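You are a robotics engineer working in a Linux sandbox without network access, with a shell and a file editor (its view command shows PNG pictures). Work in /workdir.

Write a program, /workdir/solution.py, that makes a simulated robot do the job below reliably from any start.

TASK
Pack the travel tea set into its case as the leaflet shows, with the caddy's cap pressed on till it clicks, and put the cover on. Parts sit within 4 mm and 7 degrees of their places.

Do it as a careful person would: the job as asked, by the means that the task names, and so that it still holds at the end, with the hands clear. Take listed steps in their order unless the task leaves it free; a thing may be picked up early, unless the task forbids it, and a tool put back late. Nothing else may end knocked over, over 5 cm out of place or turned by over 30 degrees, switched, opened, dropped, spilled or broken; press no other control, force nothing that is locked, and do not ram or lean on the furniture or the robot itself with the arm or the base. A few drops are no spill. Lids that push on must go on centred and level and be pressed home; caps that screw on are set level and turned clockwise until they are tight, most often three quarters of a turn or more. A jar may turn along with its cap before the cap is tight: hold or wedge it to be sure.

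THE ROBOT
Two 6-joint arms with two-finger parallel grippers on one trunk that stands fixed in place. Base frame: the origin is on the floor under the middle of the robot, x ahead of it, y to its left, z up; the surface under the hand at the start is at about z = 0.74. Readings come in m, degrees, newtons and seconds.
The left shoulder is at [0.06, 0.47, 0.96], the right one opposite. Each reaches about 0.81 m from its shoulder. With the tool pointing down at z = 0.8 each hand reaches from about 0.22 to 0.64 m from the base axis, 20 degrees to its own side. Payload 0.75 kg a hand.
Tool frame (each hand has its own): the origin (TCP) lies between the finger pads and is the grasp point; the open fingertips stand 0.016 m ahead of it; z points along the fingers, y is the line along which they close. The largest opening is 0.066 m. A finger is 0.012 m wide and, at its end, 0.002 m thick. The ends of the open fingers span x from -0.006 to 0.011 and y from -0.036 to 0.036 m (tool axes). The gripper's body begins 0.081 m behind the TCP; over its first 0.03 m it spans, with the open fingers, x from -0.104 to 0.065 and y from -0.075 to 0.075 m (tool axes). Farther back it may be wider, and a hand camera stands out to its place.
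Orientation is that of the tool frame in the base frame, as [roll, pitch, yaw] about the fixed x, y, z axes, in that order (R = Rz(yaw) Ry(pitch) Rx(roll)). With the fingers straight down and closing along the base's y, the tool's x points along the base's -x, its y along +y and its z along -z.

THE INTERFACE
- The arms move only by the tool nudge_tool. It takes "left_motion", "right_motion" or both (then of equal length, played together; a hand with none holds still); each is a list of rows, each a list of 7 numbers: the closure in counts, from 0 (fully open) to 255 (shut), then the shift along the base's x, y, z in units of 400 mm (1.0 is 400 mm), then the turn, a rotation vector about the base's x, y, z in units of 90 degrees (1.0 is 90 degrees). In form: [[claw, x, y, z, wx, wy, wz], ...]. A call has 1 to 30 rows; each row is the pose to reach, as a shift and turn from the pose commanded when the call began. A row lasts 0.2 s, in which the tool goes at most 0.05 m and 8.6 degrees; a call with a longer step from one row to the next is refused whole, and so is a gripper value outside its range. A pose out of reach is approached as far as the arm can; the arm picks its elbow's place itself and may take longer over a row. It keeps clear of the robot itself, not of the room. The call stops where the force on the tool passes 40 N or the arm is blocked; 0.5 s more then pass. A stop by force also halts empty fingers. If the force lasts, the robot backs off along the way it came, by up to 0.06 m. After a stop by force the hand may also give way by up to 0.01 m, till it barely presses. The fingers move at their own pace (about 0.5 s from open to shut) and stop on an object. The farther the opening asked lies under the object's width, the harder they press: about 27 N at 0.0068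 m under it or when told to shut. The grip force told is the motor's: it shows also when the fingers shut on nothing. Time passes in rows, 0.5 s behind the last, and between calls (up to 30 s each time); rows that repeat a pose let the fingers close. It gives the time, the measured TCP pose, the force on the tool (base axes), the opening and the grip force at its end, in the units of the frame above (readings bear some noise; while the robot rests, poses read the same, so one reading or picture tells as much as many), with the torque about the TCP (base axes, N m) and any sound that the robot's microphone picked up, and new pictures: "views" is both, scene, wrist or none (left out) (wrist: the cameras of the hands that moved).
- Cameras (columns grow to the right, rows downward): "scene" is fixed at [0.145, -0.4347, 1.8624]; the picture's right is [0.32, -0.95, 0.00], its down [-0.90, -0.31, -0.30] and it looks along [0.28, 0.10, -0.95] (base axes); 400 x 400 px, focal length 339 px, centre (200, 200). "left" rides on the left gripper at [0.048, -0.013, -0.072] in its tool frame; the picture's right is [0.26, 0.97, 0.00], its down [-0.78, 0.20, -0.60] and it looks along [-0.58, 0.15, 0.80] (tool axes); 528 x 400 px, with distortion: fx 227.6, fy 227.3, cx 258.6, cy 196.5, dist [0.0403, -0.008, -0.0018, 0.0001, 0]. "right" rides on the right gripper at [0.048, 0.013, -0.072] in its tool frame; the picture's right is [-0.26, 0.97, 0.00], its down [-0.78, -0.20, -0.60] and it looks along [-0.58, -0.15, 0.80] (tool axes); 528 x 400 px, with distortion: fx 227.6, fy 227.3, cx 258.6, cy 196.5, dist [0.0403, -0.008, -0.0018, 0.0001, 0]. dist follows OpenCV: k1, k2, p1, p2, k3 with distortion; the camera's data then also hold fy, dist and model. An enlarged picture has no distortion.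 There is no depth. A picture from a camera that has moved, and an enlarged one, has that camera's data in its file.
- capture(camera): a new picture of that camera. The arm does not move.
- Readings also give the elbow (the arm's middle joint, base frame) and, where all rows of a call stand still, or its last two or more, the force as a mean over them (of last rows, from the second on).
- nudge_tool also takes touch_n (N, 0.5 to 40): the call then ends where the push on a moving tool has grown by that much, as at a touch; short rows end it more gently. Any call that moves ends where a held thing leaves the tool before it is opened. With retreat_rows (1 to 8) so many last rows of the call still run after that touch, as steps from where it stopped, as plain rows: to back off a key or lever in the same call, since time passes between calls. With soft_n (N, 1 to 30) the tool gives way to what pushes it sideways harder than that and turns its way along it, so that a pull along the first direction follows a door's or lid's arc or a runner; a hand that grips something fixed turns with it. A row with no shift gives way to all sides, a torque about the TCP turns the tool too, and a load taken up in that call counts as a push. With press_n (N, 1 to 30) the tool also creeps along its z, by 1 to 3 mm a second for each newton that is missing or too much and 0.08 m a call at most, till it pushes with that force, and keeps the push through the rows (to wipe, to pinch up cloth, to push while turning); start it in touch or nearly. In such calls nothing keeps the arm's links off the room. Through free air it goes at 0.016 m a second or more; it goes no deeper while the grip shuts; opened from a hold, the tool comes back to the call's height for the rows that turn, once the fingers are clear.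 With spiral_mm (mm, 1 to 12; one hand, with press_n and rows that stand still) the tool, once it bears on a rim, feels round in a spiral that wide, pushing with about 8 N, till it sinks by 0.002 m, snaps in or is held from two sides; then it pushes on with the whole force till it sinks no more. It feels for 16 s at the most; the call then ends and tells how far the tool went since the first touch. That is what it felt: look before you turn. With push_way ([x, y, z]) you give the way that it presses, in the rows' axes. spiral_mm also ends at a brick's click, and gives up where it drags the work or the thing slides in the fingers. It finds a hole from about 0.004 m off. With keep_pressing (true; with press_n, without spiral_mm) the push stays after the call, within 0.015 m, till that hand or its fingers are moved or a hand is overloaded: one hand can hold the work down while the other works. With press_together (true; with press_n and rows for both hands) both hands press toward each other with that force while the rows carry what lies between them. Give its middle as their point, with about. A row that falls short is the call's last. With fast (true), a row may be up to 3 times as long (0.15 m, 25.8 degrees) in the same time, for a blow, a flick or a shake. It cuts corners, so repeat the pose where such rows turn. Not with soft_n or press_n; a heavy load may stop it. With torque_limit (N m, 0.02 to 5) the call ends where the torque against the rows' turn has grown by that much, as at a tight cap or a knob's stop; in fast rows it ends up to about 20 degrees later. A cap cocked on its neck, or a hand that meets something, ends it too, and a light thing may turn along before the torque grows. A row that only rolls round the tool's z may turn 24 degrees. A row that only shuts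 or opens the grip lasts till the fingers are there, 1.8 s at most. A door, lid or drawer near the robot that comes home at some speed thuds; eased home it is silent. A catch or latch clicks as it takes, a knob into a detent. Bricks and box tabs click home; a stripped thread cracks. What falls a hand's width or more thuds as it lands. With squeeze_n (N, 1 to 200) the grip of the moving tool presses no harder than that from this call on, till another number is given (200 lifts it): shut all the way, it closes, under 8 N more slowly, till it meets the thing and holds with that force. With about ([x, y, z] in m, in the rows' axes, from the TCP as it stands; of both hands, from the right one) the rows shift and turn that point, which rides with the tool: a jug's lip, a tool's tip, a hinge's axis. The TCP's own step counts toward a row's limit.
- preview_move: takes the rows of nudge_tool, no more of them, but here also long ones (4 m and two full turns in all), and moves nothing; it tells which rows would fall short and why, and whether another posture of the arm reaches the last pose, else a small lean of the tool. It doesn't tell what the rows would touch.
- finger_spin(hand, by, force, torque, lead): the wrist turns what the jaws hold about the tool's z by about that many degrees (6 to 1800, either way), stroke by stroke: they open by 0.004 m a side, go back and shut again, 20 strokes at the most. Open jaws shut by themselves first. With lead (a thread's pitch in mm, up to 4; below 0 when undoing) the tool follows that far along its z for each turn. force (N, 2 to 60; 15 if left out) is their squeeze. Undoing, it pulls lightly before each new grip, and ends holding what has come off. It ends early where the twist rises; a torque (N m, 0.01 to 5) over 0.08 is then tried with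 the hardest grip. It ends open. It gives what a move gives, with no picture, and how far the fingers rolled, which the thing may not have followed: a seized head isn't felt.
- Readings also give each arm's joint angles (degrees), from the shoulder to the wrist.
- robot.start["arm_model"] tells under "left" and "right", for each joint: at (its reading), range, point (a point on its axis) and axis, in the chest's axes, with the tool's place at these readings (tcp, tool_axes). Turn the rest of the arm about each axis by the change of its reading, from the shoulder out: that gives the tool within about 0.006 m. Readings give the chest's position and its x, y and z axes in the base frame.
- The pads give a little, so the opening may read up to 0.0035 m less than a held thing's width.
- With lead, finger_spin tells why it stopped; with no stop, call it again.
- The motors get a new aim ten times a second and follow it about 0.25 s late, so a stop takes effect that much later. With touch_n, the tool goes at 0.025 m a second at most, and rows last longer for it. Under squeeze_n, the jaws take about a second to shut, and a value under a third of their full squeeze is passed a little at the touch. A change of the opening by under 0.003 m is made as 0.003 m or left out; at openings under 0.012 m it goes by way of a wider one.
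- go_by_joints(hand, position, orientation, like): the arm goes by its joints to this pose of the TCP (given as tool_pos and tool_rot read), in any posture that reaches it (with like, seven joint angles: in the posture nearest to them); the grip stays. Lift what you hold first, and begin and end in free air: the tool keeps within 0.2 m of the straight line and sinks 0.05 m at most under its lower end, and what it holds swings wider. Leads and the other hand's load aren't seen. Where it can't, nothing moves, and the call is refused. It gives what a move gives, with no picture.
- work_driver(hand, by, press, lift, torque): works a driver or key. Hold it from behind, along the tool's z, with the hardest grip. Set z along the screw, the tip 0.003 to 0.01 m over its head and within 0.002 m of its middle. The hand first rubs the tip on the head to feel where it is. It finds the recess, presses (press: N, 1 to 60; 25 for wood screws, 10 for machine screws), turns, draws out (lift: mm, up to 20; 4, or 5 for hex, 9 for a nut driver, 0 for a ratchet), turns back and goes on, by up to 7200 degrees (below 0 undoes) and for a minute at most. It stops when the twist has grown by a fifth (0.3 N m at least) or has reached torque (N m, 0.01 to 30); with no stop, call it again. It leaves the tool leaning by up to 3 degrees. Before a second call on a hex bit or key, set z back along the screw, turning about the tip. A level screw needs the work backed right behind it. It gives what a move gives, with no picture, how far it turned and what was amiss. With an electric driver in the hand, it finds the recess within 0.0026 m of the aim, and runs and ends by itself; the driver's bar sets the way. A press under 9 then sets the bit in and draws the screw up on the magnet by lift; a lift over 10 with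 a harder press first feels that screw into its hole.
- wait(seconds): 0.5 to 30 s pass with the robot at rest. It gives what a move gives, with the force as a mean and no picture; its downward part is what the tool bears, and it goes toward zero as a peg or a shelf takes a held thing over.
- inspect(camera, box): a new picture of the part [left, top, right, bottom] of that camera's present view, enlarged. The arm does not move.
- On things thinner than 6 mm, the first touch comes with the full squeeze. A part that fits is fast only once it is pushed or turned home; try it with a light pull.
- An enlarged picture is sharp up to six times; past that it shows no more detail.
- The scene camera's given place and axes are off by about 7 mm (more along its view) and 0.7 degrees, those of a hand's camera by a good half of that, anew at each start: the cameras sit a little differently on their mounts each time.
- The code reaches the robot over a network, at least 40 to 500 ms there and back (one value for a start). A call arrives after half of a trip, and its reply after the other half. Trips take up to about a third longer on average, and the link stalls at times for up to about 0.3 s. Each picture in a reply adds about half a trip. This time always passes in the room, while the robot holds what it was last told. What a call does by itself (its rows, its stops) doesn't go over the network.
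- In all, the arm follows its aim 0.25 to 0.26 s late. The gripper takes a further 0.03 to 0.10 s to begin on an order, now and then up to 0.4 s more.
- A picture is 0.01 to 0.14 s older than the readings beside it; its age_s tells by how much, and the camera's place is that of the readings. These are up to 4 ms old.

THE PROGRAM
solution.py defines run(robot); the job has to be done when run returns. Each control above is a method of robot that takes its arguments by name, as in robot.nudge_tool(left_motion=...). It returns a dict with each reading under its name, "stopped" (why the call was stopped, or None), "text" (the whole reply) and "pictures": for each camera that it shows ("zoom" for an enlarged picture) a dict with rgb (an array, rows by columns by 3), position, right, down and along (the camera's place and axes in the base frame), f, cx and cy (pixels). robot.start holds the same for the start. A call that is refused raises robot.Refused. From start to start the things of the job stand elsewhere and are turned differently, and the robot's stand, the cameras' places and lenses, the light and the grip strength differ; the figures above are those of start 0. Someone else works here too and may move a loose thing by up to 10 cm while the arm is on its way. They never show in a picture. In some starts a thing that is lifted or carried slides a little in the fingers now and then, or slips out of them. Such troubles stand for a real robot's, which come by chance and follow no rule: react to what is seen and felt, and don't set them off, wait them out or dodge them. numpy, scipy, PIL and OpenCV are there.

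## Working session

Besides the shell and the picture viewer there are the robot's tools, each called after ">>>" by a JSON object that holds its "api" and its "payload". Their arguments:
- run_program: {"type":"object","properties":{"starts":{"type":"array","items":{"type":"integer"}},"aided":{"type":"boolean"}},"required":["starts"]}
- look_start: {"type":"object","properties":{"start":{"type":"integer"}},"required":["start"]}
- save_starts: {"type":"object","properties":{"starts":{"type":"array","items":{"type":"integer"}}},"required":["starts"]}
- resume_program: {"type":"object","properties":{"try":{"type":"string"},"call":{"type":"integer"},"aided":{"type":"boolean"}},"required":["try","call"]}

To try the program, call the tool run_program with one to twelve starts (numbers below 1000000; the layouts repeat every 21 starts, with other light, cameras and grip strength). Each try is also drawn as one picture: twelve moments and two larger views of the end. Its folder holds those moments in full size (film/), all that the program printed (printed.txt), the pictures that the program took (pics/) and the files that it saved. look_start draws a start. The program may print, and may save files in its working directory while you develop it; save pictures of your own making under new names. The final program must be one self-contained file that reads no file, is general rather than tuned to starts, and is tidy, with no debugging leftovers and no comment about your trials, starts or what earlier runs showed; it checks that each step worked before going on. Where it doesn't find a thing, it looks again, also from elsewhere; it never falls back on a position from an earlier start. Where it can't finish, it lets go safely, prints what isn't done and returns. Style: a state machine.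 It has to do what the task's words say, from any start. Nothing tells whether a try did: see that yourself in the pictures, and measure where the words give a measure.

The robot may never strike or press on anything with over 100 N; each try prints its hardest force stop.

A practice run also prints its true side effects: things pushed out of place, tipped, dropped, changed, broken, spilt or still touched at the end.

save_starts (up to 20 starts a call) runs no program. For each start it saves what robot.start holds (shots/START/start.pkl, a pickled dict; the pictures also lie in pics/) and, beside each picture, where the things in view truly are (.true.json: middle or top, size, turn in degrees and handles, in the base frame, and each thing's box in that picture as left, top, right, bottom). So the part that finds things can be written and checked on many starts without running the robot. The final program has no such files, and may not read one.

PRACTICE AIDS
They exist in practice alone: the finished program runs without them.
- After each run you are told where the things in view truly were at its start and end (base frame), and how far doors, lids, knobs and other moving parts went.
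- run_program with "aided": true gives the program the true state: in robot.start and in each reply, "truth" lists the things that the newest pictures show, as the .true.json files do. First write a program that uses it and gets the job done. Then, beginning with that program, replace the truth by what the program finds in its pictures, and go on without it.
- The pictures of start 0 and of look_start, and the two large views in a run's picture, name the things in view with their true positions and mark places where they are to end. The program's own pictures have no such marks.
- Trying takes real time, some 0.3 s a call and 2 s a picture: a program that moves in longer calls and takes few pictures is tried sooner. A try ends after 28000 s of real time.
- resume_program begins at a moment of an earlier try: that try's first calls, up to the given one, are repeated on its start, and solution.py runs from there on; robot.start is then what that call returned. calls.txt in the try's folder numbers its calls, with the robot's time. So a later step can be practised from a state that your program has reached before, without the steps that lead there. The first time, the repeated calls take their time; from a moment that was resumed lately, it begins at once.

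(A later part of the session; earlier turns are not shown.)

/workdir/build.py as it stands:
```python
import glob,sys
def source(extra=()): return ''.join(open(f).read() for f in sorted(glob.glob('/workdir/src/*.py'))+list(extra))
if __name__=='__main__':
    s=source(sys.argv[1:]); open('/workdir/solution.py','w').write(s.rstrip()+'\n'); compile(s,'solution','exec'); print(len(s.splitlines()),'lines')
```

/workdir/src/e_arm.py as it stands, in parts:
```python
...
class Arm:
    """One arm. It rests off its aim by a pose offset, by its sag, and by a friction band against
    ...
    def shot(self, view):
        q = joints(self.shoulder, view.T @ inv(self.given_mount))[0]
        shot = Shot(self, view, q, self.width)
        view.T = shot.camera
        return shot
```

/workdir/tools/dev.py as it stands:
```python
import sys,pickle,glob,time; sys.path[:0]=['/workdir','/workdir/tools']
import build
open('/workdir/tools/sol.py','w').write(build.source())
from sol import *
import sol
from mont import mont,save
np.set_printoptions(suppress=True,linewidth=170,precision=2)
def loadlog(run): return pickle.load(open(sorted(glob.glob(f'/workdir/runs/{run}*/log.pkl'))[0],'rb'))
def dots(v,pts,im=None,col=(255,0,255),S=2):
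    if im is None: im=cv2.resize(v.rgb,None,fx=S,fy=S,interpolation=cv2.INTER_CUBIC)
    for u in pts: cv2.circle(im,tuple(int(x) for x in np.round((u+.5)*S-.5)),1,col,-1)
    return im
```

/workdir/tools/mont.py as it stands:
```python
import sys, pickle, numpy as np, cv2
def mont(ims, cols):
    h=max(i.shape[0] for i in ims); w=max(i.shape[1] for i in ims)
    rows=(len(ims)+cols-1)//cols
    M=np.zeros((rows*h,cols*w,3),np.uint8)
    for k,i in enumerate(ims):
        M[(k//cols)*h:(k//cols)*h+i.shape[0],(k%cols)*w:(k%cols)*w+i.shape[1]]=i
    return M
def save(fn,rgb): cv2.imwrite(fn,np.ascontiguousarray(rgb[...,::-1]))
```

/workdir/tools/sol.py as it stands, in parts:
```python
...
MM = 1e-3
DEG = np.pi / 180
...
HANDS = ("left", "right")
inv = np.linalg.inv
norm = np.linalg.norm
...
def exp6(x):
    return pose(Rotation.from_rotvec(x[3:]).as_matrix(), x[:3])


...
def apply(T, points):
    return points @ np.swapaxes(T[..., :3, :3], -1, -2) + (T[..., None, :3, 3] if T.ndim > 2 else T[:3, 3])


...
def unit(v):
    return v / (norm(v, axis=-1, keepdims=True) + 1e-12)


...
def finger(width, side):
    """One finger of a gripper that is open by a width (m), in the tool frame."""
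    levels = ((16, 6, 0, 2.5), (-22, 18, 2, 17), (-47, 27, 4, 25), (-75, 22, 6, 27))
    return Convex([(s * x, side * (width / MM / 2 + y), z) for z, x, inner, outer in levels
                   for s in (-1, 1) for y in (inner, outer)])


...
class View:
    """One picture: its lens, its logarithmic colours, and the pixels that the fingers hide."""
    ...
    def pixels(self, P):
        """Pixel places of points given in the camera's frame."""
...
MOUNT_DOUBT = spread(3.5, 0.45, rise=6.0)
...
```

>>> {"api": "run_program", "payload": {"starts": [32,33,35,37,40], "aided": true}}

```text
start 32: the program ran to its end; ended at 134 s after 79 calls; force stops 0; side effects: none; picture: runs/015_start32/film.png
truly, at the start (base frame, m): fitted tea case middle [0.524, -0.156, 0.753], turned -88.0 degrees; clay brewing pot middle [0.675, 0.198, 0.763], turned -104.0 degrees; sharing pitcher middle [0.638, 0.277, 0.774], turned -85.0 degrees; sealed travel caddy middle [0.58, 0.078, 0.779], turned -90.0 degrees; tasting cup middle [0.411, 0.087, 0.765], turned -85.0 degrees; tasting cup middle [0.42, 0.262, 0.765], turned -90.0 degrees; tasting cup middle [0.307, 0.012, 0.76], turned -14.0 degrees; tasting cup middle [0.42, 0.17, 0.765], turned -90.0 degrees; steel infuser middle [0.49, 0.071, 0.766], turned 167.0 degrees; clay pot lid middle [0.5, 0.262, 0.761], turned -90.0 degrees; bamboo tea scoop middle [0.303, 0.237, 0.755], turned -46.0 degrees; bamboo case cover middle [0.483, -0.489, 0.8], turned -98.0 degrees; travel caddy cap middle [0.5, 0.17, 0.756], turned -90.0 degrees; tea ware board middle [0.46, 0.17, 0.744], turned -90.0 degrees; checked towel middle [0.394, 0.5, 0.762], its own corners [[0.302, 0.599, 0.771], [0.302, 0.393, 0.774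], [0.489, 0.406, 0.746], [0.5, 0.617, 0.746]], 36% lying open
truly, at the end (base frame, m): fitted tea case middle [0.524, -0.156, 0.753], turned -88.0 degrees; clay brewing pot middle [0.675, 0.198, 0.763], turned -104.0 degrees; sharing pitcher middle [0.638, 0.277, 0.774], turned -85.0 degrees; sealed travel caddy middle [0.58, 0.078, 0.779], turned -90.0 degrees; tasting cup middle [0.411, 0.087, 0.765], turned -85.0 degrees; tasting cup middle [0.42, 0.262, 0.765], turned -90.0 degrees; tasting cup middle [0.307, 0.012, 0.76], turned -14.0 degrees; tasting cup middle [0.42, 0.17, 0.765], turned -90.0 degrees; steel infuser middle [0.49, 0.071, 0.766], turned 167.0 degrees; clay pot lid middle [0.5, 0.262, 0.761], turned -90.0 degrees; bamboo tea scoop middle [0.303, 0.237, 0.755], turned -46.0 degrees; bamboo case cover middle [0.483, -0.489, 0.8], turned -98.0 degrees; travel caddy cap middle [0.5, 0.17, 0.756], turned -90.0 degrees; checked towel middle [0.394, 0.5, 0.762], its own corners [[0.302, 0.599, 0.771], [0.302, 0.393, 0.774], [0.489, 0.406, 0.746], [0.5, 0.617, 0.746]], 36% lying open; bamboo washing basket middle [0.5, 0.5, 0.777], turned -90.0 degrees
[1.8 0.8 1.2] [2.8 2.2 3.8]

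start 33: the program ran to its end; ended at 146 s after 78 calls; force stops 0; side effects: none; picture: runs/015_start33/film.png
truly, at the start (base frame, m): fitted tea case middle [0.502, -0.188, 0.753], turned -80.0 degrees; clay brewing pot middle [0.677, 0.17, 0.763], turned -9.0 degrees; sharing pitcher middle [0.567, 0.306, 0.778], turned 4.0 degrees; sealed travel caddy middle [0.67, 0.294, 0.771], turned 111.0 degrees; tasting cup middle [0.388, 0.087, 0.765], turned 179.0 degrees; tasting cup middle [0.482, 0.251, 0.765], turned -7.0 degrees; tasting cup middle [0.274, 0.043, 0.76], turned 64.0 degrees; tasting cup middle [0.393, 0.17, 0.765], turned 177.0 degrees; steel infuser middle [0.501, 0.079, 0.766], turned -89.0 degrees; clay pot lid middle [0.573, 0.229, 0.761], turned 91.0 degrees; bamboo tea scoop middle [0.341, 0.177, 0.755], turned -86.0 degrees; bamboo case cover middle [0.435, -0.522, 0.8], turned -151.0 degrees; travel caddy cap middle [0.519, 0.152, 0.756], turned -126.0 degrees; tea ware board middle [0.46, 0.17, 0.744], turned -89.0 degrees; checked towel middle [0.394, 0.5, 0.762], its own corners [[0.302, 0.599, 0.771], [0.302, 0.393, 0.774], [0.489, 0.406, 0.746], [0.5, 0.617, 0.746]], 36% lying open; bamboo washing basket middle [0.5, 0.5, 0.777], turned -90.0 degrees
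truly, at the end (base frame, m): fitted tea case middle [0.502, -0.188, 0.753], turned -80.0 degrees; clay brewing pot middle [0.677, 0.17, 0.763], turned -9.0 degrees; sharing pitcher middle [0.567, 0.306, 0.778], turned 4.0 degrees; sealed travel caddy middle [0.67, 0.294, 0.771], turned 111.0 degrees; tasting cup middle [0.388, 0.087, 0.765], turned 179.0 degrees; tasting cup middle [0.482, 0.251, 0.765], turned -7.0 degrees; tasting cup middle [0.274, 0.043, 0.76], turned 64.0 degrees; tasting cup middle [0.393, 0.17, 0.765], turned 177.0 degrees; steel infuser middle [0.501, 0.079, 0.766], turned -89.0 degrees; clay pot lid middle [0.573, 0.229, 0.761], turned 91.0 degrees; bamboo tea scoop middle [0.341, 0.177, 0.755], turned -86.0 degrees; bamboo case cover middle [0.435, -0.522, 0.8], turned -151.0 degrees; travel caddy cap middle [0.519, 0.152, 0.756], turned -126.0 degrees; checked towel middle [0.394, 0.5, 0.762], its own corners [[0.302, 0.599, 0.771], [0.302, 0.393, 0.774], [0.489, 0.406, 0.746], [0.5, 0.617, 0.746]], 36% lying open; bamboo washing basket middle [0.5, 0.5, 0.777], turned -90.0 degrees
[1.2 0.9 0.9] [3.8 2.  3.2]

start 35: the program ran to its end; ended at 121 s after 78 calls; force stops 0; side effects: none; picture: runs/015_start35/film.png
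truly, at the start (base frame, m): fitted tea case middle [0.462, -0.147, 0.753], turned -167.0 degrees; clay brewing pot middle [0.625, 0.172, 0.769], turned 120.0 degrees; sharing pitcher middle [0.597, 0.264, 0.778], turned -53.0 degrees; sealed travel caddy middle [0.579, 0.069, 0.779], turned -87.0 degrees; tasting cup middle [0.419, 0.062, 0.765], turned -87.0 degrees; tasting cup middle [0.411, 0.245, 0.765], turned -87.0 degrees; tasting cup middle [0.274, 0.046, 0.76], turned -88.0 degrees; tasting cup middle [0.425, 0.169, 0.765], turned -5.0 degrees; steel infuser middle [0.499, 0.065, 0.766], turned -87.0 degrees; clay pot lid middle [0.491, 0.249, 0.761], turned -87.0 degrees; bamboo tea scoop middle [0.333, 0.2, 0.755], turned -87.0 degrees; bamboo case cover middle [0.523, -0.518, 0.8], turned -162.0 degrees; travel caddy cap middle [0.495, 0.157, 0.756], turned -87.0 degrees; tea ware board middle [0.455, 0.155, 0.744], turned -87.0 degrees; checked towel middle [0.394, 0.5, 0.762], its own corners [[0.302, 0.599, 0.771], [0.302, 0.393, 0.774], [0.489, 0.406, 0.746], [0.5, 0.617, 0.746]], 36% lying open; bamboo washing basket middle [0.5, 0.5, 0.777], turned -90.0 degrees
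truly, at the end (base frame, m): fitted tea case middle [0.462, -0.147, 0.753], turned -167.0 degrees; clay brewing pot middle [0.625, 0.172, 0.769], turned 120.0 degrees; sharing pitcher middle [0.597, 0.264, 0.778], turned -53.0 degrees; sealed travel caddy middle [0.579, 0.069, 0.779], turned -87.0 degrees; tasting cup middle [0.419, 0.062, 0.765], turned -87.0 degrees; tasting cup middle [0.411, 0.245, 0.765], turned -87.0 degrees; tasting cup middle [0.274, 0.046, 0.76], turned -88.0 degrees; tasting cup middle [0.425, 0.169, 0.765], turned -5.0 degrees; steel infuser middle [0.499, 0.065, 0.766], turned -87.0 degrees; clay pot lid middle [0.491, 0.249, 0.761], turned -87.0 degrees; bamboo tea scoop middle [0.333, 0.2, 0.755], turned -87.0 degrees; bamboo case cover middle [0.523, -0.518, 0.8], turned -162.0 degrees; travel caddy cap middle [0.495, 0.157, 0.756], turned -87.0 degrees; checked towel middle [0.394, 0.5, 0.762], its own corners [[0.302, 0.599, 0.771], [0.302, 0.393, 0.774], [0.489, 0.406, 0.746], [0.5, 0.617, 0.746]], 36% lying open; bamboo washing basket middle [0.5, 0.5, 0.777], turned -90.0 degrees
[1.1 0.9 1. ] [2.8 1.5 2.7]

start 37: the program ran to its end; ended at 119 s after 78 calls; force stops 0; side effects: none; picture: runs/015_start37/film.png
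truly, at the start (base frame, m): fitted tea case middle [0.479, -0.276, 0.753], turned -99.0 degrees; clay brewing pot middle [0.659, 0.071, 0.763], turned -121.0 degrees; sharing pitcher middle [0.609, 0.176, 0.778], turned 135.0 degrees; sealed travel caddy middle [0.58, -0.022, 0.779], turned -90.0 degrees; tasting cup middle [0.409, -0.05, 0.765], turned -49.0 degrees; tasting cup middle [0.42, 0.162, 0.765], turned -90.0 degrees; tasting cup middle [0.322, -0.066, 0.765], turned -151.0 degrees; tasting cup middle [0.393, 0.089, 0.765], turned -130.0 degrees; steel infuser middle [0.5, -0.022, 0.766], turned -90.0 degrees; clay pot lid middle [0.5, 0.162, 0.761], turned -90.0 degrees; bamboo tea scoop middle [0.282, 0.071, 0.749], turned 83.0 degrees; bamboo case cover middle [0.514, -0.625, 0.8], turned -165.0 degrees; travel caddy cap middle [0.5, 0.07, 0.756], turned -90.0 degrees; tea ware board middle [0.46, 0.07, 0.744], turned -90.0 degrees; checked towel middle [0.394, 0.4, 0.762], its own corners [[0.302, 0.499, 0.771], [0.302, 0.293, 0.774], [0.489, 0.306, 0.746], [0.5, 0.517, 0.746]], 36% lying open; bamboo washing basket middle [0.5, 0.4, 0.777], turned -90.0 degrees
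truly, at the end (base frame, m): fitted tea case middle [0.479, -0.276, 0.753], turned -99.0 degrees; clay brewing pot middle [0.659, 0.071, 0.763], turned -121.0 degrees; sharing pitcher middle [0.609, 0.176, 0.778], turned 135.0 degrees; sealed travel caddy middle [0.58, -0.022, 0.779], turned -90.0 degrees; tasting cup middle [0.409, -0.05, 0.765], turned -49.0 degrees; tasting cup middle [0.42, 0.162, 0.765], turned -90.0 degrees; tasting cup middle [0.322, -0.066, 0.765], turned -151.0 degrees; tasting cup middle [0.393, 0.089, 0.765], turned -130.0 degrees; steel infuser middle [0.5, -0.022, 0.766], turned -90.0 degrees; clay pot lid middle [0.5, 0.162, 0.761], turned -90.0 degrees; bamboo tea scoop middle [0.282, 0.071, 0.749], turned 83.0 degrees; bamboo case cover middle [0.514, -0.625, 0.8], turned -165.0 degrees; travel caddy cap middle [0.5, 0.07, 0.756], turned -90.0 degrees; checked towel middle [0.394, 0.4, 0.762], its own corners [[0.302, 0.499, 0.771], [0.302, 0.293, 0.774], [0.489, 0.306, 0.746], [0.5, 0.517, 0.746]], 36% lying open
[1.7 1.2 1.5] [3.1 3.1 2.2]

start 40: the program ran to its end; ended at 132 s after 79 calls; force stops 0; side effects: none; picture: runs/015_start40/film.png
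truly, at the start (base frame, m): fitted tea case middle [0.473, -0.21, 0.753], turned -85.0 degrees; clay brewing pot middle [0.67, 0.235, 0.763], turned 29.0 degrees; sharing pitcher middle [0.583, 0.3, 0.778], turned 4.0 degrees; sealed travel caddy middle [0.675, 0.13, 0.771], turned 142.0 degrees; tasting cup middle [0.386, 0.091, 0.765], turned -125.0 degrees; tasting cup middle [0.42, 0.262, 0.765], turned -90.0 degrees; tasting cup middle [0.328, 0.01, 0.757], turned 70.0 degrees; tasting cup middle [0.427, 0.181, 0.765], turned 57.0 degrees; steel infuser middle [0.5, 0.078, 0.766], turned -90.0 degrees; clay pot lid middle [0.5, 0.262, 0.761], turned -90.0 degrees; bamboo tea scoop middle [0.289, 0.191, 0.752], turned -103.0 degrees; bamboo case cover middle [0.527, -0.551, 0.8], turned 16.0 degrees; travel caddy cap middle [0.506, 0.152, 0.756], turned 131.0 degrees; tea ware board middle [0.46, 0.17, 0.744], turned -90.0 degrees; checked towel middle [0.394, 0.5, 0.762], its own corners [[0.302, 0.599, 0.771], [0.302, 0.393, 0.774], [0.489, 0.406, 0.746], [0.5, 0.617, 0.746]], 36% lying open; bamboo washing basket middle [0.5, 0.5, 0.777], turned -90.0 degrees
truly, at the end (base frame, m): fitted tea case middle [0.473, -0.21, 0.753], turned -85.0 degrees; clay brewing pot middle [0.67, 0.235, 0.763], turned 29.0 degrees; sharing pitcher middle [0.583, 0.3, 0.778], turned 4.0 degrees; sealed travel caddy middle [0.675, 0.13, 0.771], turned 142.0 degrees; tasting cup middle [0.386, 0.091, 0.765], turned -125.0 degrees; tasting cup middle [0.42, 0.262, 0.765], turned -90.0 degrees; tasting cup middle [0.328, 0.01, 0.757], turned 70.0 degrees; tasting cup middle [0.427, 0.181, 0.765], turned 57.0 degrees; steel infuser middle [0.5, 0.078, 0.766], turned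 -90.0 degrees; clay pot lid middle [0.5, 0.262, 0.761], turned -90.0 degrees; bamboo tea scoop middle [0.289, 0.191, 0.752], turned -103.0 degrees; bamboo case cover middle [0.527, -0.551, 0.8], turned 16.0 degrees; travel caddy cap middle [0.506, 0.152, 0.756], turned 131.0 degrees; checked towel middle [0.394, 0.5, 0.762], its own corners [[0.302, 0.599, 0.771], [0.302, 0.393, 0.774], [0.489, 0.406, 0.746], [0.5, 0.617, 0.746]], 36% lying open; bamboo washing basket middle [0.5, 0.5, 0.777], turned -90.0 degrees
[1.4 0.7 1.4] [3.1 1.9 3.8]
```

```bash
cd /workdir; python - <<'EOF'
import sys,glob; sys.path.insert(0,'tools')
from mont import *
ims=[]
for d in sorted(glob.glob('runs/015*')):
    f=sorted(glob.glob(d+'/pics/*scene.png'))[1]; ims.append(cv2.imread(f)[...,::-1])
for s in range(21): ims.append(cv2.imread(f'shots/{s}/pics/000_scene.png')[...,::-1])
save('out/m1.png',mont([cv2.resize(i,(280,280),interpolation=cv2.INTER_AREA) for i in ims[:24]],6))
EOF
```

```text
(no output)
```

View /workdir/out/m1.png

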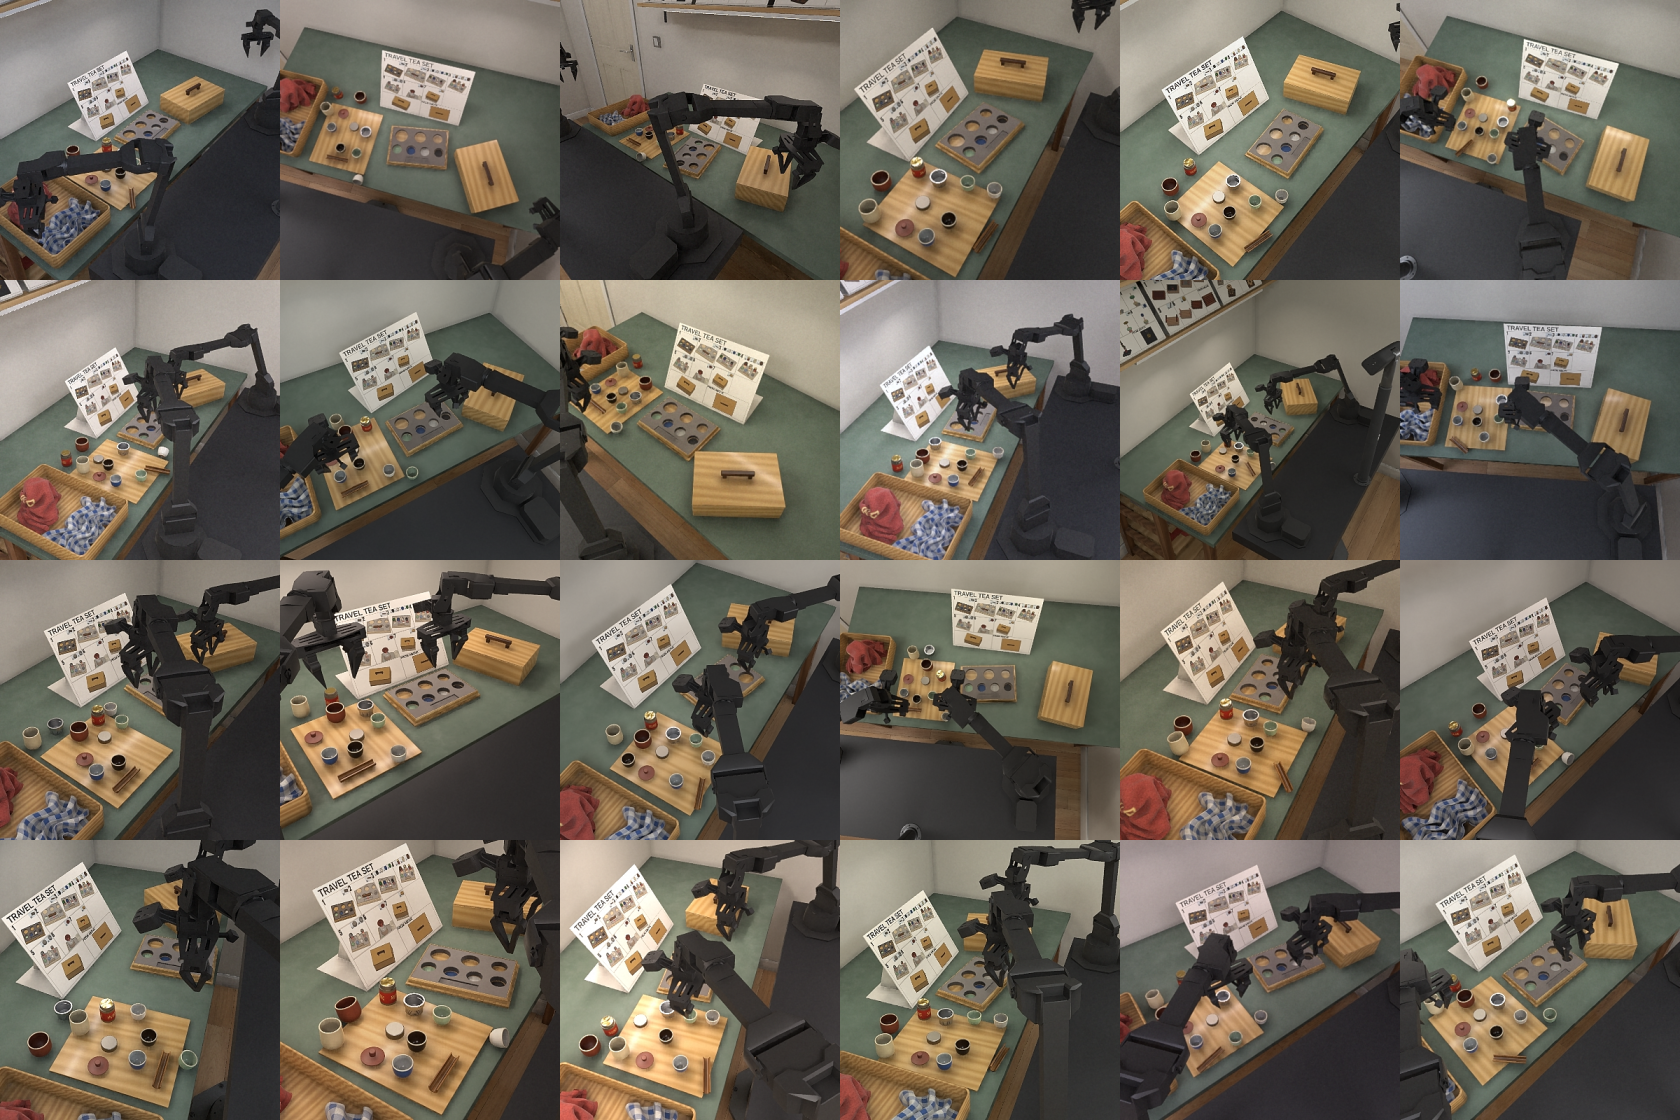

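```bash
cd /workdir
cd tools; cat >> dev.py <<'EOF'
def logs(): return sorted(glob.glob('/workdir/runs/010*')+glob.glob('/workdir/runs/015*'))
def survey(d):
    log=pickle.load(open(d+'/log.pkl','rb'))
    class R: start=log[0]['out']
    arms={h:Arm(R,h) for h in HANDS}; shots=[]; tr={}
    for e in log:
        for t in e['out'].get('truth') or []:
            tr.setdefault((t['name'],tuple(np.round(t['centre'],2))),t)
        if e['name']=='nudge_tool':
            for a in arms.values(): a.reply=e['out']
        if e['name']=='capture' and e['args']['camera'] in HANDS:
            h=e['args']['camera']; shots.append(arms[h].shot(View(e['out']['pictures'][h])))
    return arms,shots,list(tr.values())
EOF
cat > t1.py <<'EOF'
from dev import *
for d in logs():
    arms,shots,tr=survey(d)
    if d==logs()[1]:
        for t in tr: print({k:v for k,v in t.items() if k!='box'})
    for h in HANDS:
        o=[]
        for s in shots:
            if s.arm.hand!=h: continue
            g=np.stack(np.meshgrid(np.arange(.28,.85,.005),np.arange(-.8,.7,.005),[.74]),-1).reshape(-1,3)
            P=apply(inv(s.view.T),g); uv=s.view.pixels(P); ok=(P[:,2]>.05)&(uv>0).all(1)&(uv<[527,399]).all(1)
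            L=np.log(cv2.GaussianBlur(s.view.rgb.astype(np.float32),(0,0),1.5)+4)[uv[ok,1].astype(int),uv[ok,0].astype(int)]
            c=L[:,[0,2]]-L[:,[1]]; m=np.array([-.2,-.17])
            for it in range(6):
                w=(norm(c-m,axis=1)<(.16 if it<3 else .07))&(L[:,1]>np.log(40)); m=np.median(c[w],0)
            o.append(np.r_[m,np.exp(np.median(L[w,1])),w.mean()])
        o=np.array(o); print(d[-2:],h[0],o[:,:2].mean(0),o[:,:2].std(0),o[:,2].round(),o[:,3].min().round(2))
EOF
python t1.py
```

```text
21 l [-0.12 -0.1 ] [0.07 0.  ] [ 78.  81.  76. 106.  91.  82.  82.] 0.09
21 r [-0.05 -0.13] [0.05 0.02] [127. 140. 122.  54. 137. 131. 135. 118.] 0.15
{'name': 'fitted tea case', 'centre': [0.495, -0.158, 0.753], 'size': [0.292, 0.202, 0.027], 'yaw': -91.0, 'tilt': 0, 'foot_top_z': [0.74, 0.767]}
{'name': 'clay brewing pot', 'centre': [0.678, 0.139, 0.763], 'size': [0.06, 0.06, 0.046], 'yaw': 75.0, 'tilt': 0, 'foot_top_z': [0.74, 0.786]}
{'name': 'sharing pitcher', 'centre': [0.58, 0.262, 0.778], 'size': [0.054, 0.054, 0.06], 'yaw': -90.0, 'tilt': 0, 'foot_top_z': [0.748, 0.808]}
{'name': 'sealed travel caddy', 'centre': [0.675, 0.254, 0.771], 'size': [0.045, 0.045, 0.063], 'yaw': 175.0, 'tilt': 0, 'foot_top_z': [0.74, 0.803]}
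{'name': 'tasting cup', 'centre': [0.348, 0.188, 0.765], 'size': [0.047, 0.047, 0.034], 'yaw': 116.0, 'tilt': 0, 'foot_top_z': [0.748, 0.782]}
{'name': 'tasting cup', 'centre': [0.42, 0.262, 0.765], 'size': [0.047, 0.047, 0.034], 'yaw': -90.0, 'tilt': 0, 'foot_top_z': [0.748, 0.782]}
{'name': 'tasting cup', 'centre': [0.343, 0.006, 0.76], 'size': [0.047, 0.047, 0.034], 'yaw': -150.0, 'tilt': 64, 'foot_top_z': [0.723, 0.797]}
{'name': 'tasting cup', 'centre': [0.499, 0.198, 0.765], 'size': [0.047, 0.047, 0.034], 'yaw': -89.0, 'tilt': 0, 'foot_top_z': [0.748, 0.782]}
{'name': 'steel infuser', 'centre': [0.5, 0.078, 0.766], 'size': [0.054, 0.054, 0.037], 'yaw': -90.0, 'tilt': 0, 'foot_top_z': [0.748, 0.785]}
{'name': 'clay pot lid', 'centre': [0.5, 0.262, 0.761], 'size': [0.055, 0.055, 0.027], 'yaw': -90.0, 'tilt': 0, 'foot_top_z': [0.748, 0.775]}
{'name': 'bamboo tea scoop', 'centre': [0.314, 0.113, 0.755], 'size': [0.106, 0.022, 0.015], 'yaw': 13.0, 'tilt': 0, 'foot_top_z': [0.748, 0.763]}
{'name': 'bamboo case cover', 'centre': [0.44, -0.528, 0.8], 'size': [0.29, 0.2, 0.12], 'yaw': -120.0, 'tilt': 0, 'foot_top_z': [0.74, 0.86], 'handles': [[0.44, -0.528, 0.853]]}
{'name': 'travel caddy cap', 'centre': [0.564, 0.177, 0.756], 'size': [0.046, 0.046, 0.016], 'yaw': 79.0, 'tilt': 0, 'foot_top_z': [0.748, 0.764]}
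{'name': 'tea ware board', 'centre': [0.46, 0.17, 0.744], 'size': [0.28, 0.32, 0.008], 'yaw': -90.0, 'tilt': 0, 'foot_top_z': [0.74, 0.748]}
{'name': 'checked towel', 'centre': [0.394, 0.5, 0.762], 'corners': [[0.303, 0.392, 0.76], [0.483, 0.393, 0.767], [0.502, 0.615, 0.76], [0.302, 0.6, 0.757]], 'top_z': 0.797, 'own_corners': [[0.302, 0.599, 0.771], [0.302, 0.393, 0.774], [0.489, 0.406, 0.746], [0.5, 0.617, 0.746]], 'lies_open': 0.36}
{'name': 'bamboo washing basket', 'centre': [0.5, 0.5, 0.777], 'size': [0.28, 0.41, 0.075], 'yaw': -90.0, 'tilt': 0, 'foot_top_z': [0.74, 0.815]}
{'name': 'red t-shirt', 'centre': [0.599, 0.507, 0.783], 'corners': [[0.5, 0.576, 0.755], [0.62, 0.395, 0.754], [0.692, 0.433, 0.756], [0.604, 0.598, 0.751]], 'top_z': 0.875, 'own_corners': [[0.518, 0.519, 0.747], [0.607, 0.534, 0.746], [0.618, 0.407, 0.746], [0.545, 0.583, 0.747]], 'lies_open': 0.16, 'neck': [0.687, 0.447, 0.747]}
{'name': 'travel tea set leaflet', 'centre': [0.765, -0.163, 0.873], 'size': [0.42, 0.193, 0.265], 'yaw': -89.0, 'tilt': 0, 'foot_top_z': [0.74, 1.005]}
22 l [-0.05 -0.1 ] [0.07 0.03] [117. 112. 127.  48. 115. 134. 113.] 0.15
22 r [-0.09 -0.14] [0.   0.01] [104. 102. 117. 111. 109. 104. 100.  87.] 0.19
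23 l [-0.03 -0.08] [0.08 0.03] [121. 131. 126. 155.  49. 131.  56.] 0.12
23 r [-0.07 -0.13] [0. 0.] [111. 115. 119. 110. 116. 116. 125. 119.] 0.15
24 l [ 0.02 -0.06] [0.07 0.04] [140.  53.  51.  53.  53. 154.  61.] 0.17
24 r [-0.   -0.11] [0.07 0.03] [ 57. 160. 152.  62. 144. 160. 148. 149.] 0.18
25 l [-0.06 -0.12] [0.05 0.02] [102. 116. 124.  95. 148. 118. 102.] 0.11
25 r [-0.07 -0.13] [0.   0.01] [117. 117. 115. 119. 113. 108. 107.  94.] 0.19
26 l [-0.04 -0.15] [0. 0.] [106. 109. 112.  96. 114. 128. 112.] 0.12
26 r [-0.04 -0.16] [0.05 0.02] [115. 118. 122.  51. 117. 115. 117. 102.] 0.18
27 l [ 0.01 -0.15] [0.06 0.03] [112. 112. 108. 112. 138. 122. 118.] 0.12
27 r [-0.02 -0.17] [0.05 0.02] [104. 102. 116. 118. 104. 107.  91.  95.] 0.17
28 l [-0.06 -0.09] [0.07 0.04] [134. 132. 139.  49.  55. 127.  58.] 0.21
28 r [-0.07 -0.19] [0. 0.] [116. 121. 125. 132. 134. 111. 101.  99.] 0.21
29 l [-0.02 -0.1 ] [0.07 0.03] [111. 114. 117. 105. 121. 121. 101.] 0.11
29 r [-0.05 -0.13] [0.05 0.02] [ 88.  97.  90. 151.  95.  85.  80.  74.] 0.16
30 l [-0.06 -0.12] [0.05 0.02] [110. 108. 119.  93. 113. 122. 118.] 0.12
30 r [-0.11 -0.11] [0. 0.] [109. 113. 127. 124. 103. 100.  86.  89.] 0.2
31 l [-0.04 -0.15] [0. 0.] [123. 136. 126. 106. 140. 140. 122.] 0.1
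31 r [-0.06 -0.13] [0.   0.01] [125. 134. 129. 143. 140. 122. 127. 123.] 0.2
32 l [-0.07 -0.07] [0.05 0.02] [105. 112. 103.  96. 166.  96.  96.] 0.13
32 r [-0.11 -0.08] [0.   0.01] [109. 116. 114. 117. 112. 105.  91.  94.] 0.17
33 l [-0.09 -0.06] [0.06 0.03] [103. 100. 114.  92. 162. 100.  96.] 0.13
33 r [-0.05 -0.13] [0. 0.] [119. 110. 126. 119. 115. 112.  95.  96.] 0.19
35 l [-0.04 -0.07] [0.07 0.04] [126. 115. 120.  44. 149. 129. 133.] 0.17
35 r [-0.07 -0.11] [0.06 0.03] [110. 119.  61. 124. 119. 100. 103. 111.] 0.21
37 l [ 0.05 -0.12] [0.07 0.03] [ 46. 116. 125.  99. 180. 139. 127.] 0.08
37 r [-0.03 -0.15] [0.04 0.02] [153. 105. 108. 115. 103. 104. 103.  99.] 0.15
40 l [ 0.03 -0.1 ] [0.05 0.03] [ 45.  57. 142.  43. 154. 143. 136.] 0.14
40 r [-0.07 -0.14] [0.06 0.03] [ 50. 124. 133.  63. 139. 124. 109. 109.] 0.18
```

```bash
cd /workdir/tools; cat > t2.py <<'EOF'
from dev import *
ims=[]
for d in logs()[0:1]+logs()[3:4]:
    arms,shots,tr=survey(d)
    for h in HANDS:
        A=np.array([s.view.rgb for s in shots if s.arm.hand==h]).astype(np.float32)
        im=np.clip(A.mean(0)**.6*14,0,255).astype(np.uint8); v=[s.view for s in shots if s.arm.hand==h][0]
        im=cv2.resize(im,None,fx=1.5,fy=1.5,interpolation=cv2.INTER_CUBIC)
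        for side in (-1,1):
            P=finger(.066,side).points; uv=v.pixels(apply(inv(arms[h].mount),P))
            hull=cv2.convexHull(((uv+.5)*1.5).astype(np.int32)); cv2.polylines(im,[hull],True,(255,0,255),1)
            dots(v,uv,im,(255,255,0),1.5)
        ims.append(im)
save('../out/m1.png',mont(ims,2))
EOF
python t2.py; ls ../runs/005*/pics; cat ../runs/005*/calls.txt
```

```text
000_left.json
000_left.png
000_right.json
000_right.png
000_scene.json
000_scene.png
001_right.json
001_right.png
001_scene.json
001_scene.png
002_left.json
002_left.png
003_right.json
003_right.png
004_right.json
004_right.png
006_right.json
006_right.png
007_zoom.json
007_zoom.png
008_zoom.json
008_zoom.png
009_zoom.json
009_zoom.png
010_zoom.json
010_zoom.png
011_right.json
011_right.png
013_left.json
013_left.png
014_left.json
014_left.png
015_left.json
015_left.png
017_left.json
017_left.png
018_left.json
018_left.png
020_left.json
020_left.png
021_left.json
021_left.png
021_scene.json
021_scene.png
1 2.1 s nudge_tool
2 4.9 s nudge_tool
3 7.1 s nudge_tool
4 10.0 s nudge_tool
5 12.9 s nudge_tool
6 13.3 s inspect
7 13.7 s inspect
8 14.1 s inspect
9 14.5 s inspect
10 17.5 s nudge_tool
11 19.6 s nudge_tool
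12 21.7 s nudge_tool
13 23.8 s nudge_tool
14 26.9 s nudge_tool
15 29.5 s nudge_tool
16 31.4 s nudge_tool
17 33.1 s nudge_tool
```

View /workdir/out/m1.png

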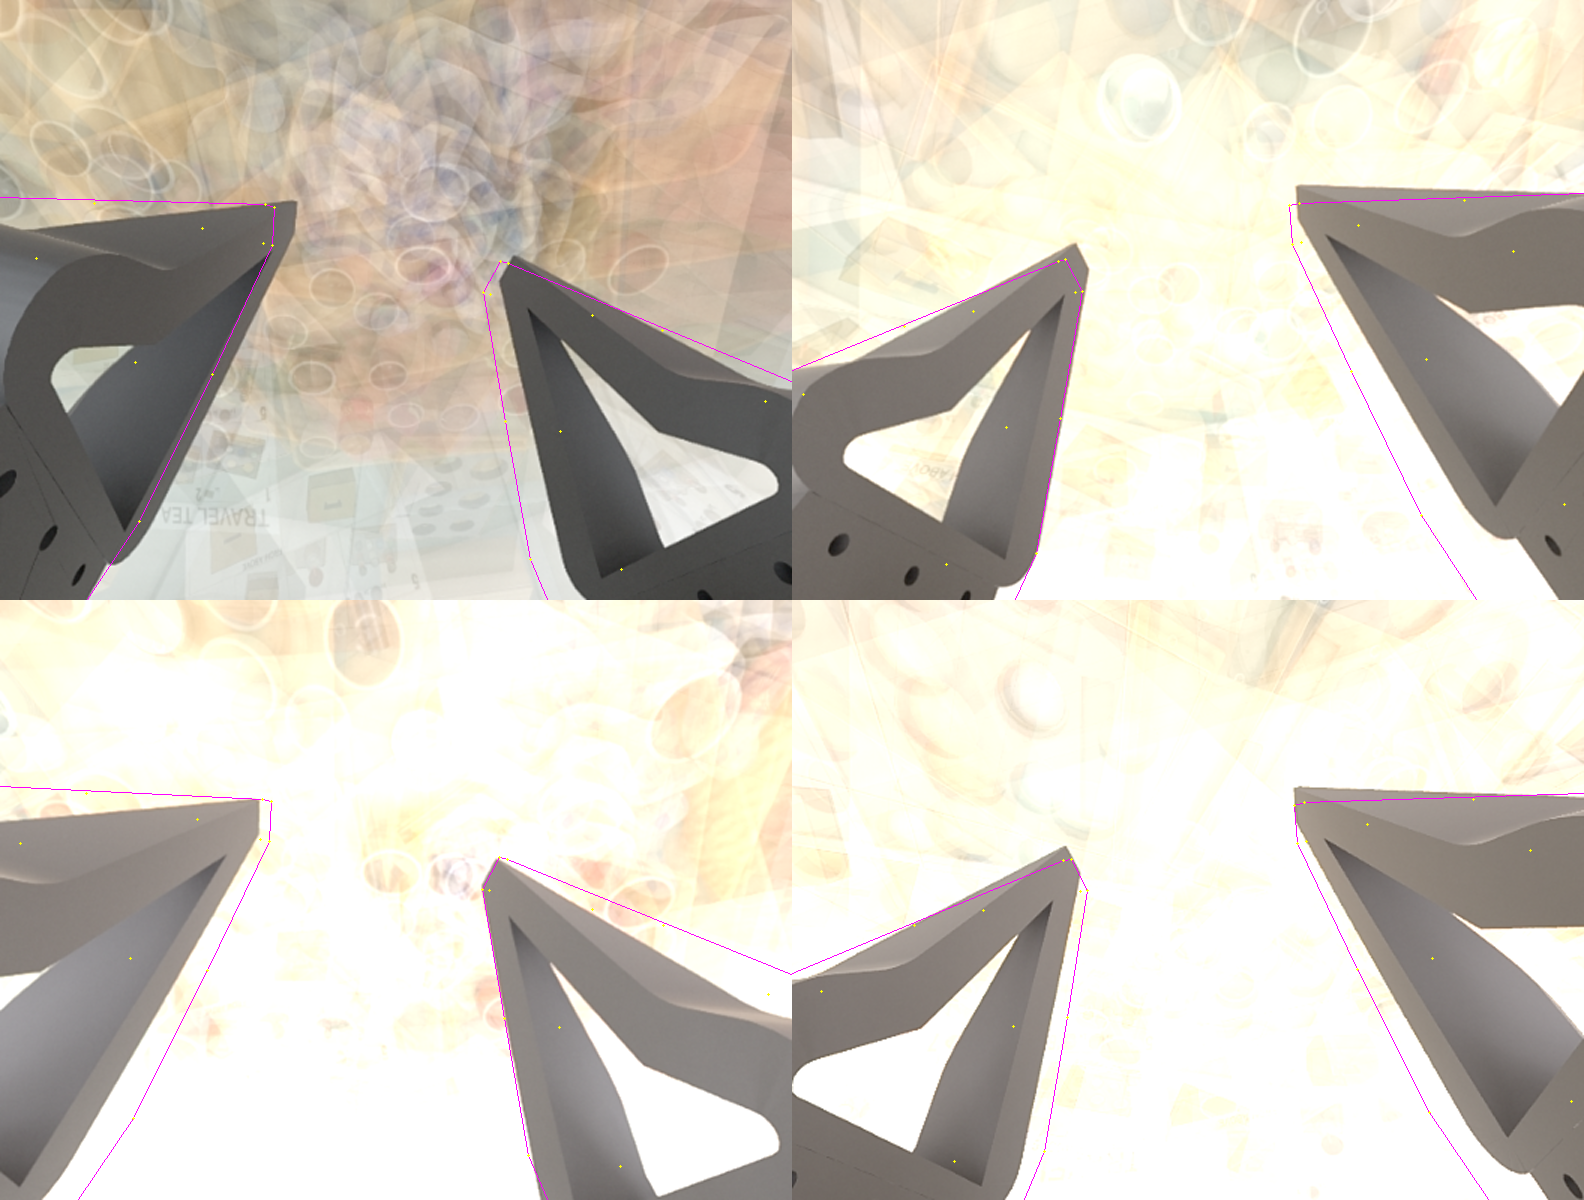

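```bash
cd /workdir/tools; cat > t3.py <<'EOF'
from dev import *
from scipy.optimize import least_squares
from scipy.sparse import lil_matrix
D=[]
for d in logs():
    arms,shots,tr=survey(d)
    for h in HANDS:
        S=[s for s in shots if s.arm.hand==h]; v=S[0].view
        A=np.array([s.view.rgb for s in S]).astype(np.float32).mean((0,3)); A=cv2.GaussianBlur(A,(0,0),.6)
        big=cv2.resize(A,None,fx=4,fy=4,interpolation=cv2.INTER_CUBIC)
        lo=cv2.erode(big,np.ones((17,17))); hi=cv2.dilate(big,np.ones((17,17)))
        m=((big<(lo+hi)/2)&(hi-lo>25)|(big<np.percentile(A,30)*1.15)).astype(np.uint8)
        cs=cv2.findContours(m,cv2.RETR_EXTERNAL,cv2.CHAIN_APPROX_NONE)[0]; cs=sorted(cs,key=cv2.contourArea)[-2:]
        pts=(np.concatenate(cs)[::6,0]+.5)/4-.5
        pts=pts[(pts>3).all(1)&(pts<[524,396]).all(1)]
        D.append((d[-2:],h,v,arms[h].given_mount,np.mean([s.width for s in S]),pts))
def lines(g,w):
    a,t0,t1,x1,y1,x2,y2,zt=g; out=[]
    for s in(-1,1):
        f=lambda x,y,z:np.array([x,s*(w*500+y),z])*MM
        out+=[(f(a,t0,zt),f(-a,t0,zt)),(f(a,t1,zt),f(x1,y1,-20)),(f(-a,t0,zt),f(-x2,y2,-40))]
    return out
def res(g,x,e,tol):
    _,h,v,M,w,pts=e; C=inv(M@exp6(x*MOUNT_DOUBT)); r=[]
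    L=np.array([v.pixels(apply(C,a+np.linspace(0,1,9)[:,None]*(b-a))) for a,b in lines(g,w)])
    a=L[:,:-1].reshape(-1,2); d=L[:,1:].reshape(-1,2)-a
    t=((pts[:,None]-a)*d).sum(-1)/(d*d).sum(-1); dist=norm(pts[:,None]-a-np.clip(t,0,1)[...,None]*d,axis=-1); k=dist.argmin(1); i=np.arange(len(pts))
    sd=((pts-a[k])*unit(d[k])[:,::-1]*[1,-1]).sum(1); ok=(dist[i,k]<tol)&(t[i,k]>-.1)&(t[i,k]<1.1)
    return sd,ok,k//8
g0=np.array([6,0,2.5,16,15,24,4,16.]); gs=np.array([1,.7,.7,4,4,4,3,1.]); X=np.zeros((len(D),6)); g=g0.copy()
for tol in (25,15,8,4,2,2):
    OK=[res(g,x,e,tol) for x,e in zip(X,D)]
    def f(p):
        return np.concatenate([np.r_[(res(p[:8],p[8+6*i:14+6*i],e,tol)[0]*np.where(OK[i][2]%3==0,.6,.25))[OK[i][1]],p[8+6*i:14+6*i]] for i,e in enumerate(D)]+[(p[:8]-g0)/gs])
    n=[o[1].sum()+6 for o in OK]; Sp=lil_matrix((sum(n)+8,8+6*len(D))); Sp[:,:8]=1; c=np.r_[0,np.cumsum(n)]
    for i in range(len(D)): Sp[c[i]:c[i+1],8+6*i:14+6*i]=1
    p=least_squares(f,np.r_[g,X.ravel()],jac_sparsity=Sp,loss='soft_l1',max_nfev=8,x_scale='jac').x; g,X=p[:8],p[8:].reshape(-1,6)
    R=[res(g,x,e,tol) for x,e in zip(X,D)]; print(tol,g,np.mean([r[0][r[1]].std() for r in R]),np.mean([r[1].sum() for r in R]))
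Y=X*MOUNT_DOUBT; Y[:,:3]*=1e3; Y[:,3:]/=DEG; print(Y.mean(0),Y.std(0)); print(Y[:12])
pickle.dump({(e[0],e[1]):x*MOUNT_DOUBT for e,x in zip(D,X)},open('../out/fing.pkl','wb'))
ims=[]
for i in (0,1,6,7):
    _,h,v,M,w,pts=D[i]; im=dots(v,pts,S=1.5,col=(0,255,0)); C=inv(M@exp6(X[i]*MOUNT_DOUBT))
    for a,b in lines(g,w): dots(v,v.pixels(apply(C,a+np.linspace(0,1,9)[:,None]*(b-a))),im,S=1.5)
    ims.append(im)
save('../out/m1.png',mont(ims,2))
EOF
time python t3.py
```

```text
25 [ 6.3  -0.15  3.6  15.98 15.23 22.91  4.44 17.48] 7.230329274038982 512.5
15 [ 6.27  0.39 -0.88 15.77 13.5  23.78  4.72 19.9 ] 4.404357329052127 461.65625
8 [ 5.59  0.24  1.64 13.98 18.52 24.82  5.4  19.03] 2.3981049124270015 419.03125
4 [ 5.28  0.13  2.33 13.62 18.26 24.84  5.44 18.39] 1.1584883141042708 354.21875
2 [ 5.17  0.1   2.46 13.55 17.66 24.86  5.48 18.28] 0.559417234721759 310.84375
2 [ 5.13  0.08  2.51 13.45 17.5  24.85  5.49 18.04] 0.5243236890156516 311.3125
[ 0.25  1.75  1.51 -0.02  0.01 -0.01] [2.49 2.54 5.61 0.27 0.29 0.44]
[[-5.03  2.1  -2.22 -0.   -0.14 -0.19]
 [-2.63  5.02 -0.4  -0.02  0.14  0.42]
 [-2.32 -0.5  -1.6  -0.08 -0.   -0.27]
 [-2.34  0.12 -1.81  0.01  0.01  0.41]
 [ 1.01  4.44 -4.22  0.07  0.03 -0.55]
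 [ 2.49 -0.21  2.23  0.04 -0.02  0.17]
 [ 3.13  3.07 -0.06  1.15 -0.02  1.25]
 [-0.26  4.8   1.52 -0.04  0.61 -0.57]
 [ 3.65 -1.78  7.27  0.16 -0.46  0.13]
 [-3.53  2.14  4.88 -0.34  0.06 -0.43]
 [-2.34  0.46 -1.13  0.08  0.15  0.45]
 [ 1.9   0.43  2.12 -0.29  0.19  0.24]]/workdir/tools/t3.py:27: RuntimeWarning: invalid value encountered in divide
  t=((pts[:,None]-a)*d).sum(-1)/(d*d).sum(-1); dist=norm(pts[:,None]-a-np.clip(t,0,1)[...,None]*d,axis=-1); k=dist.argmin(1); i=np.arange(len(pts))

real	3m34.281s
user	3m34.704s
sys	0m0.468s
```

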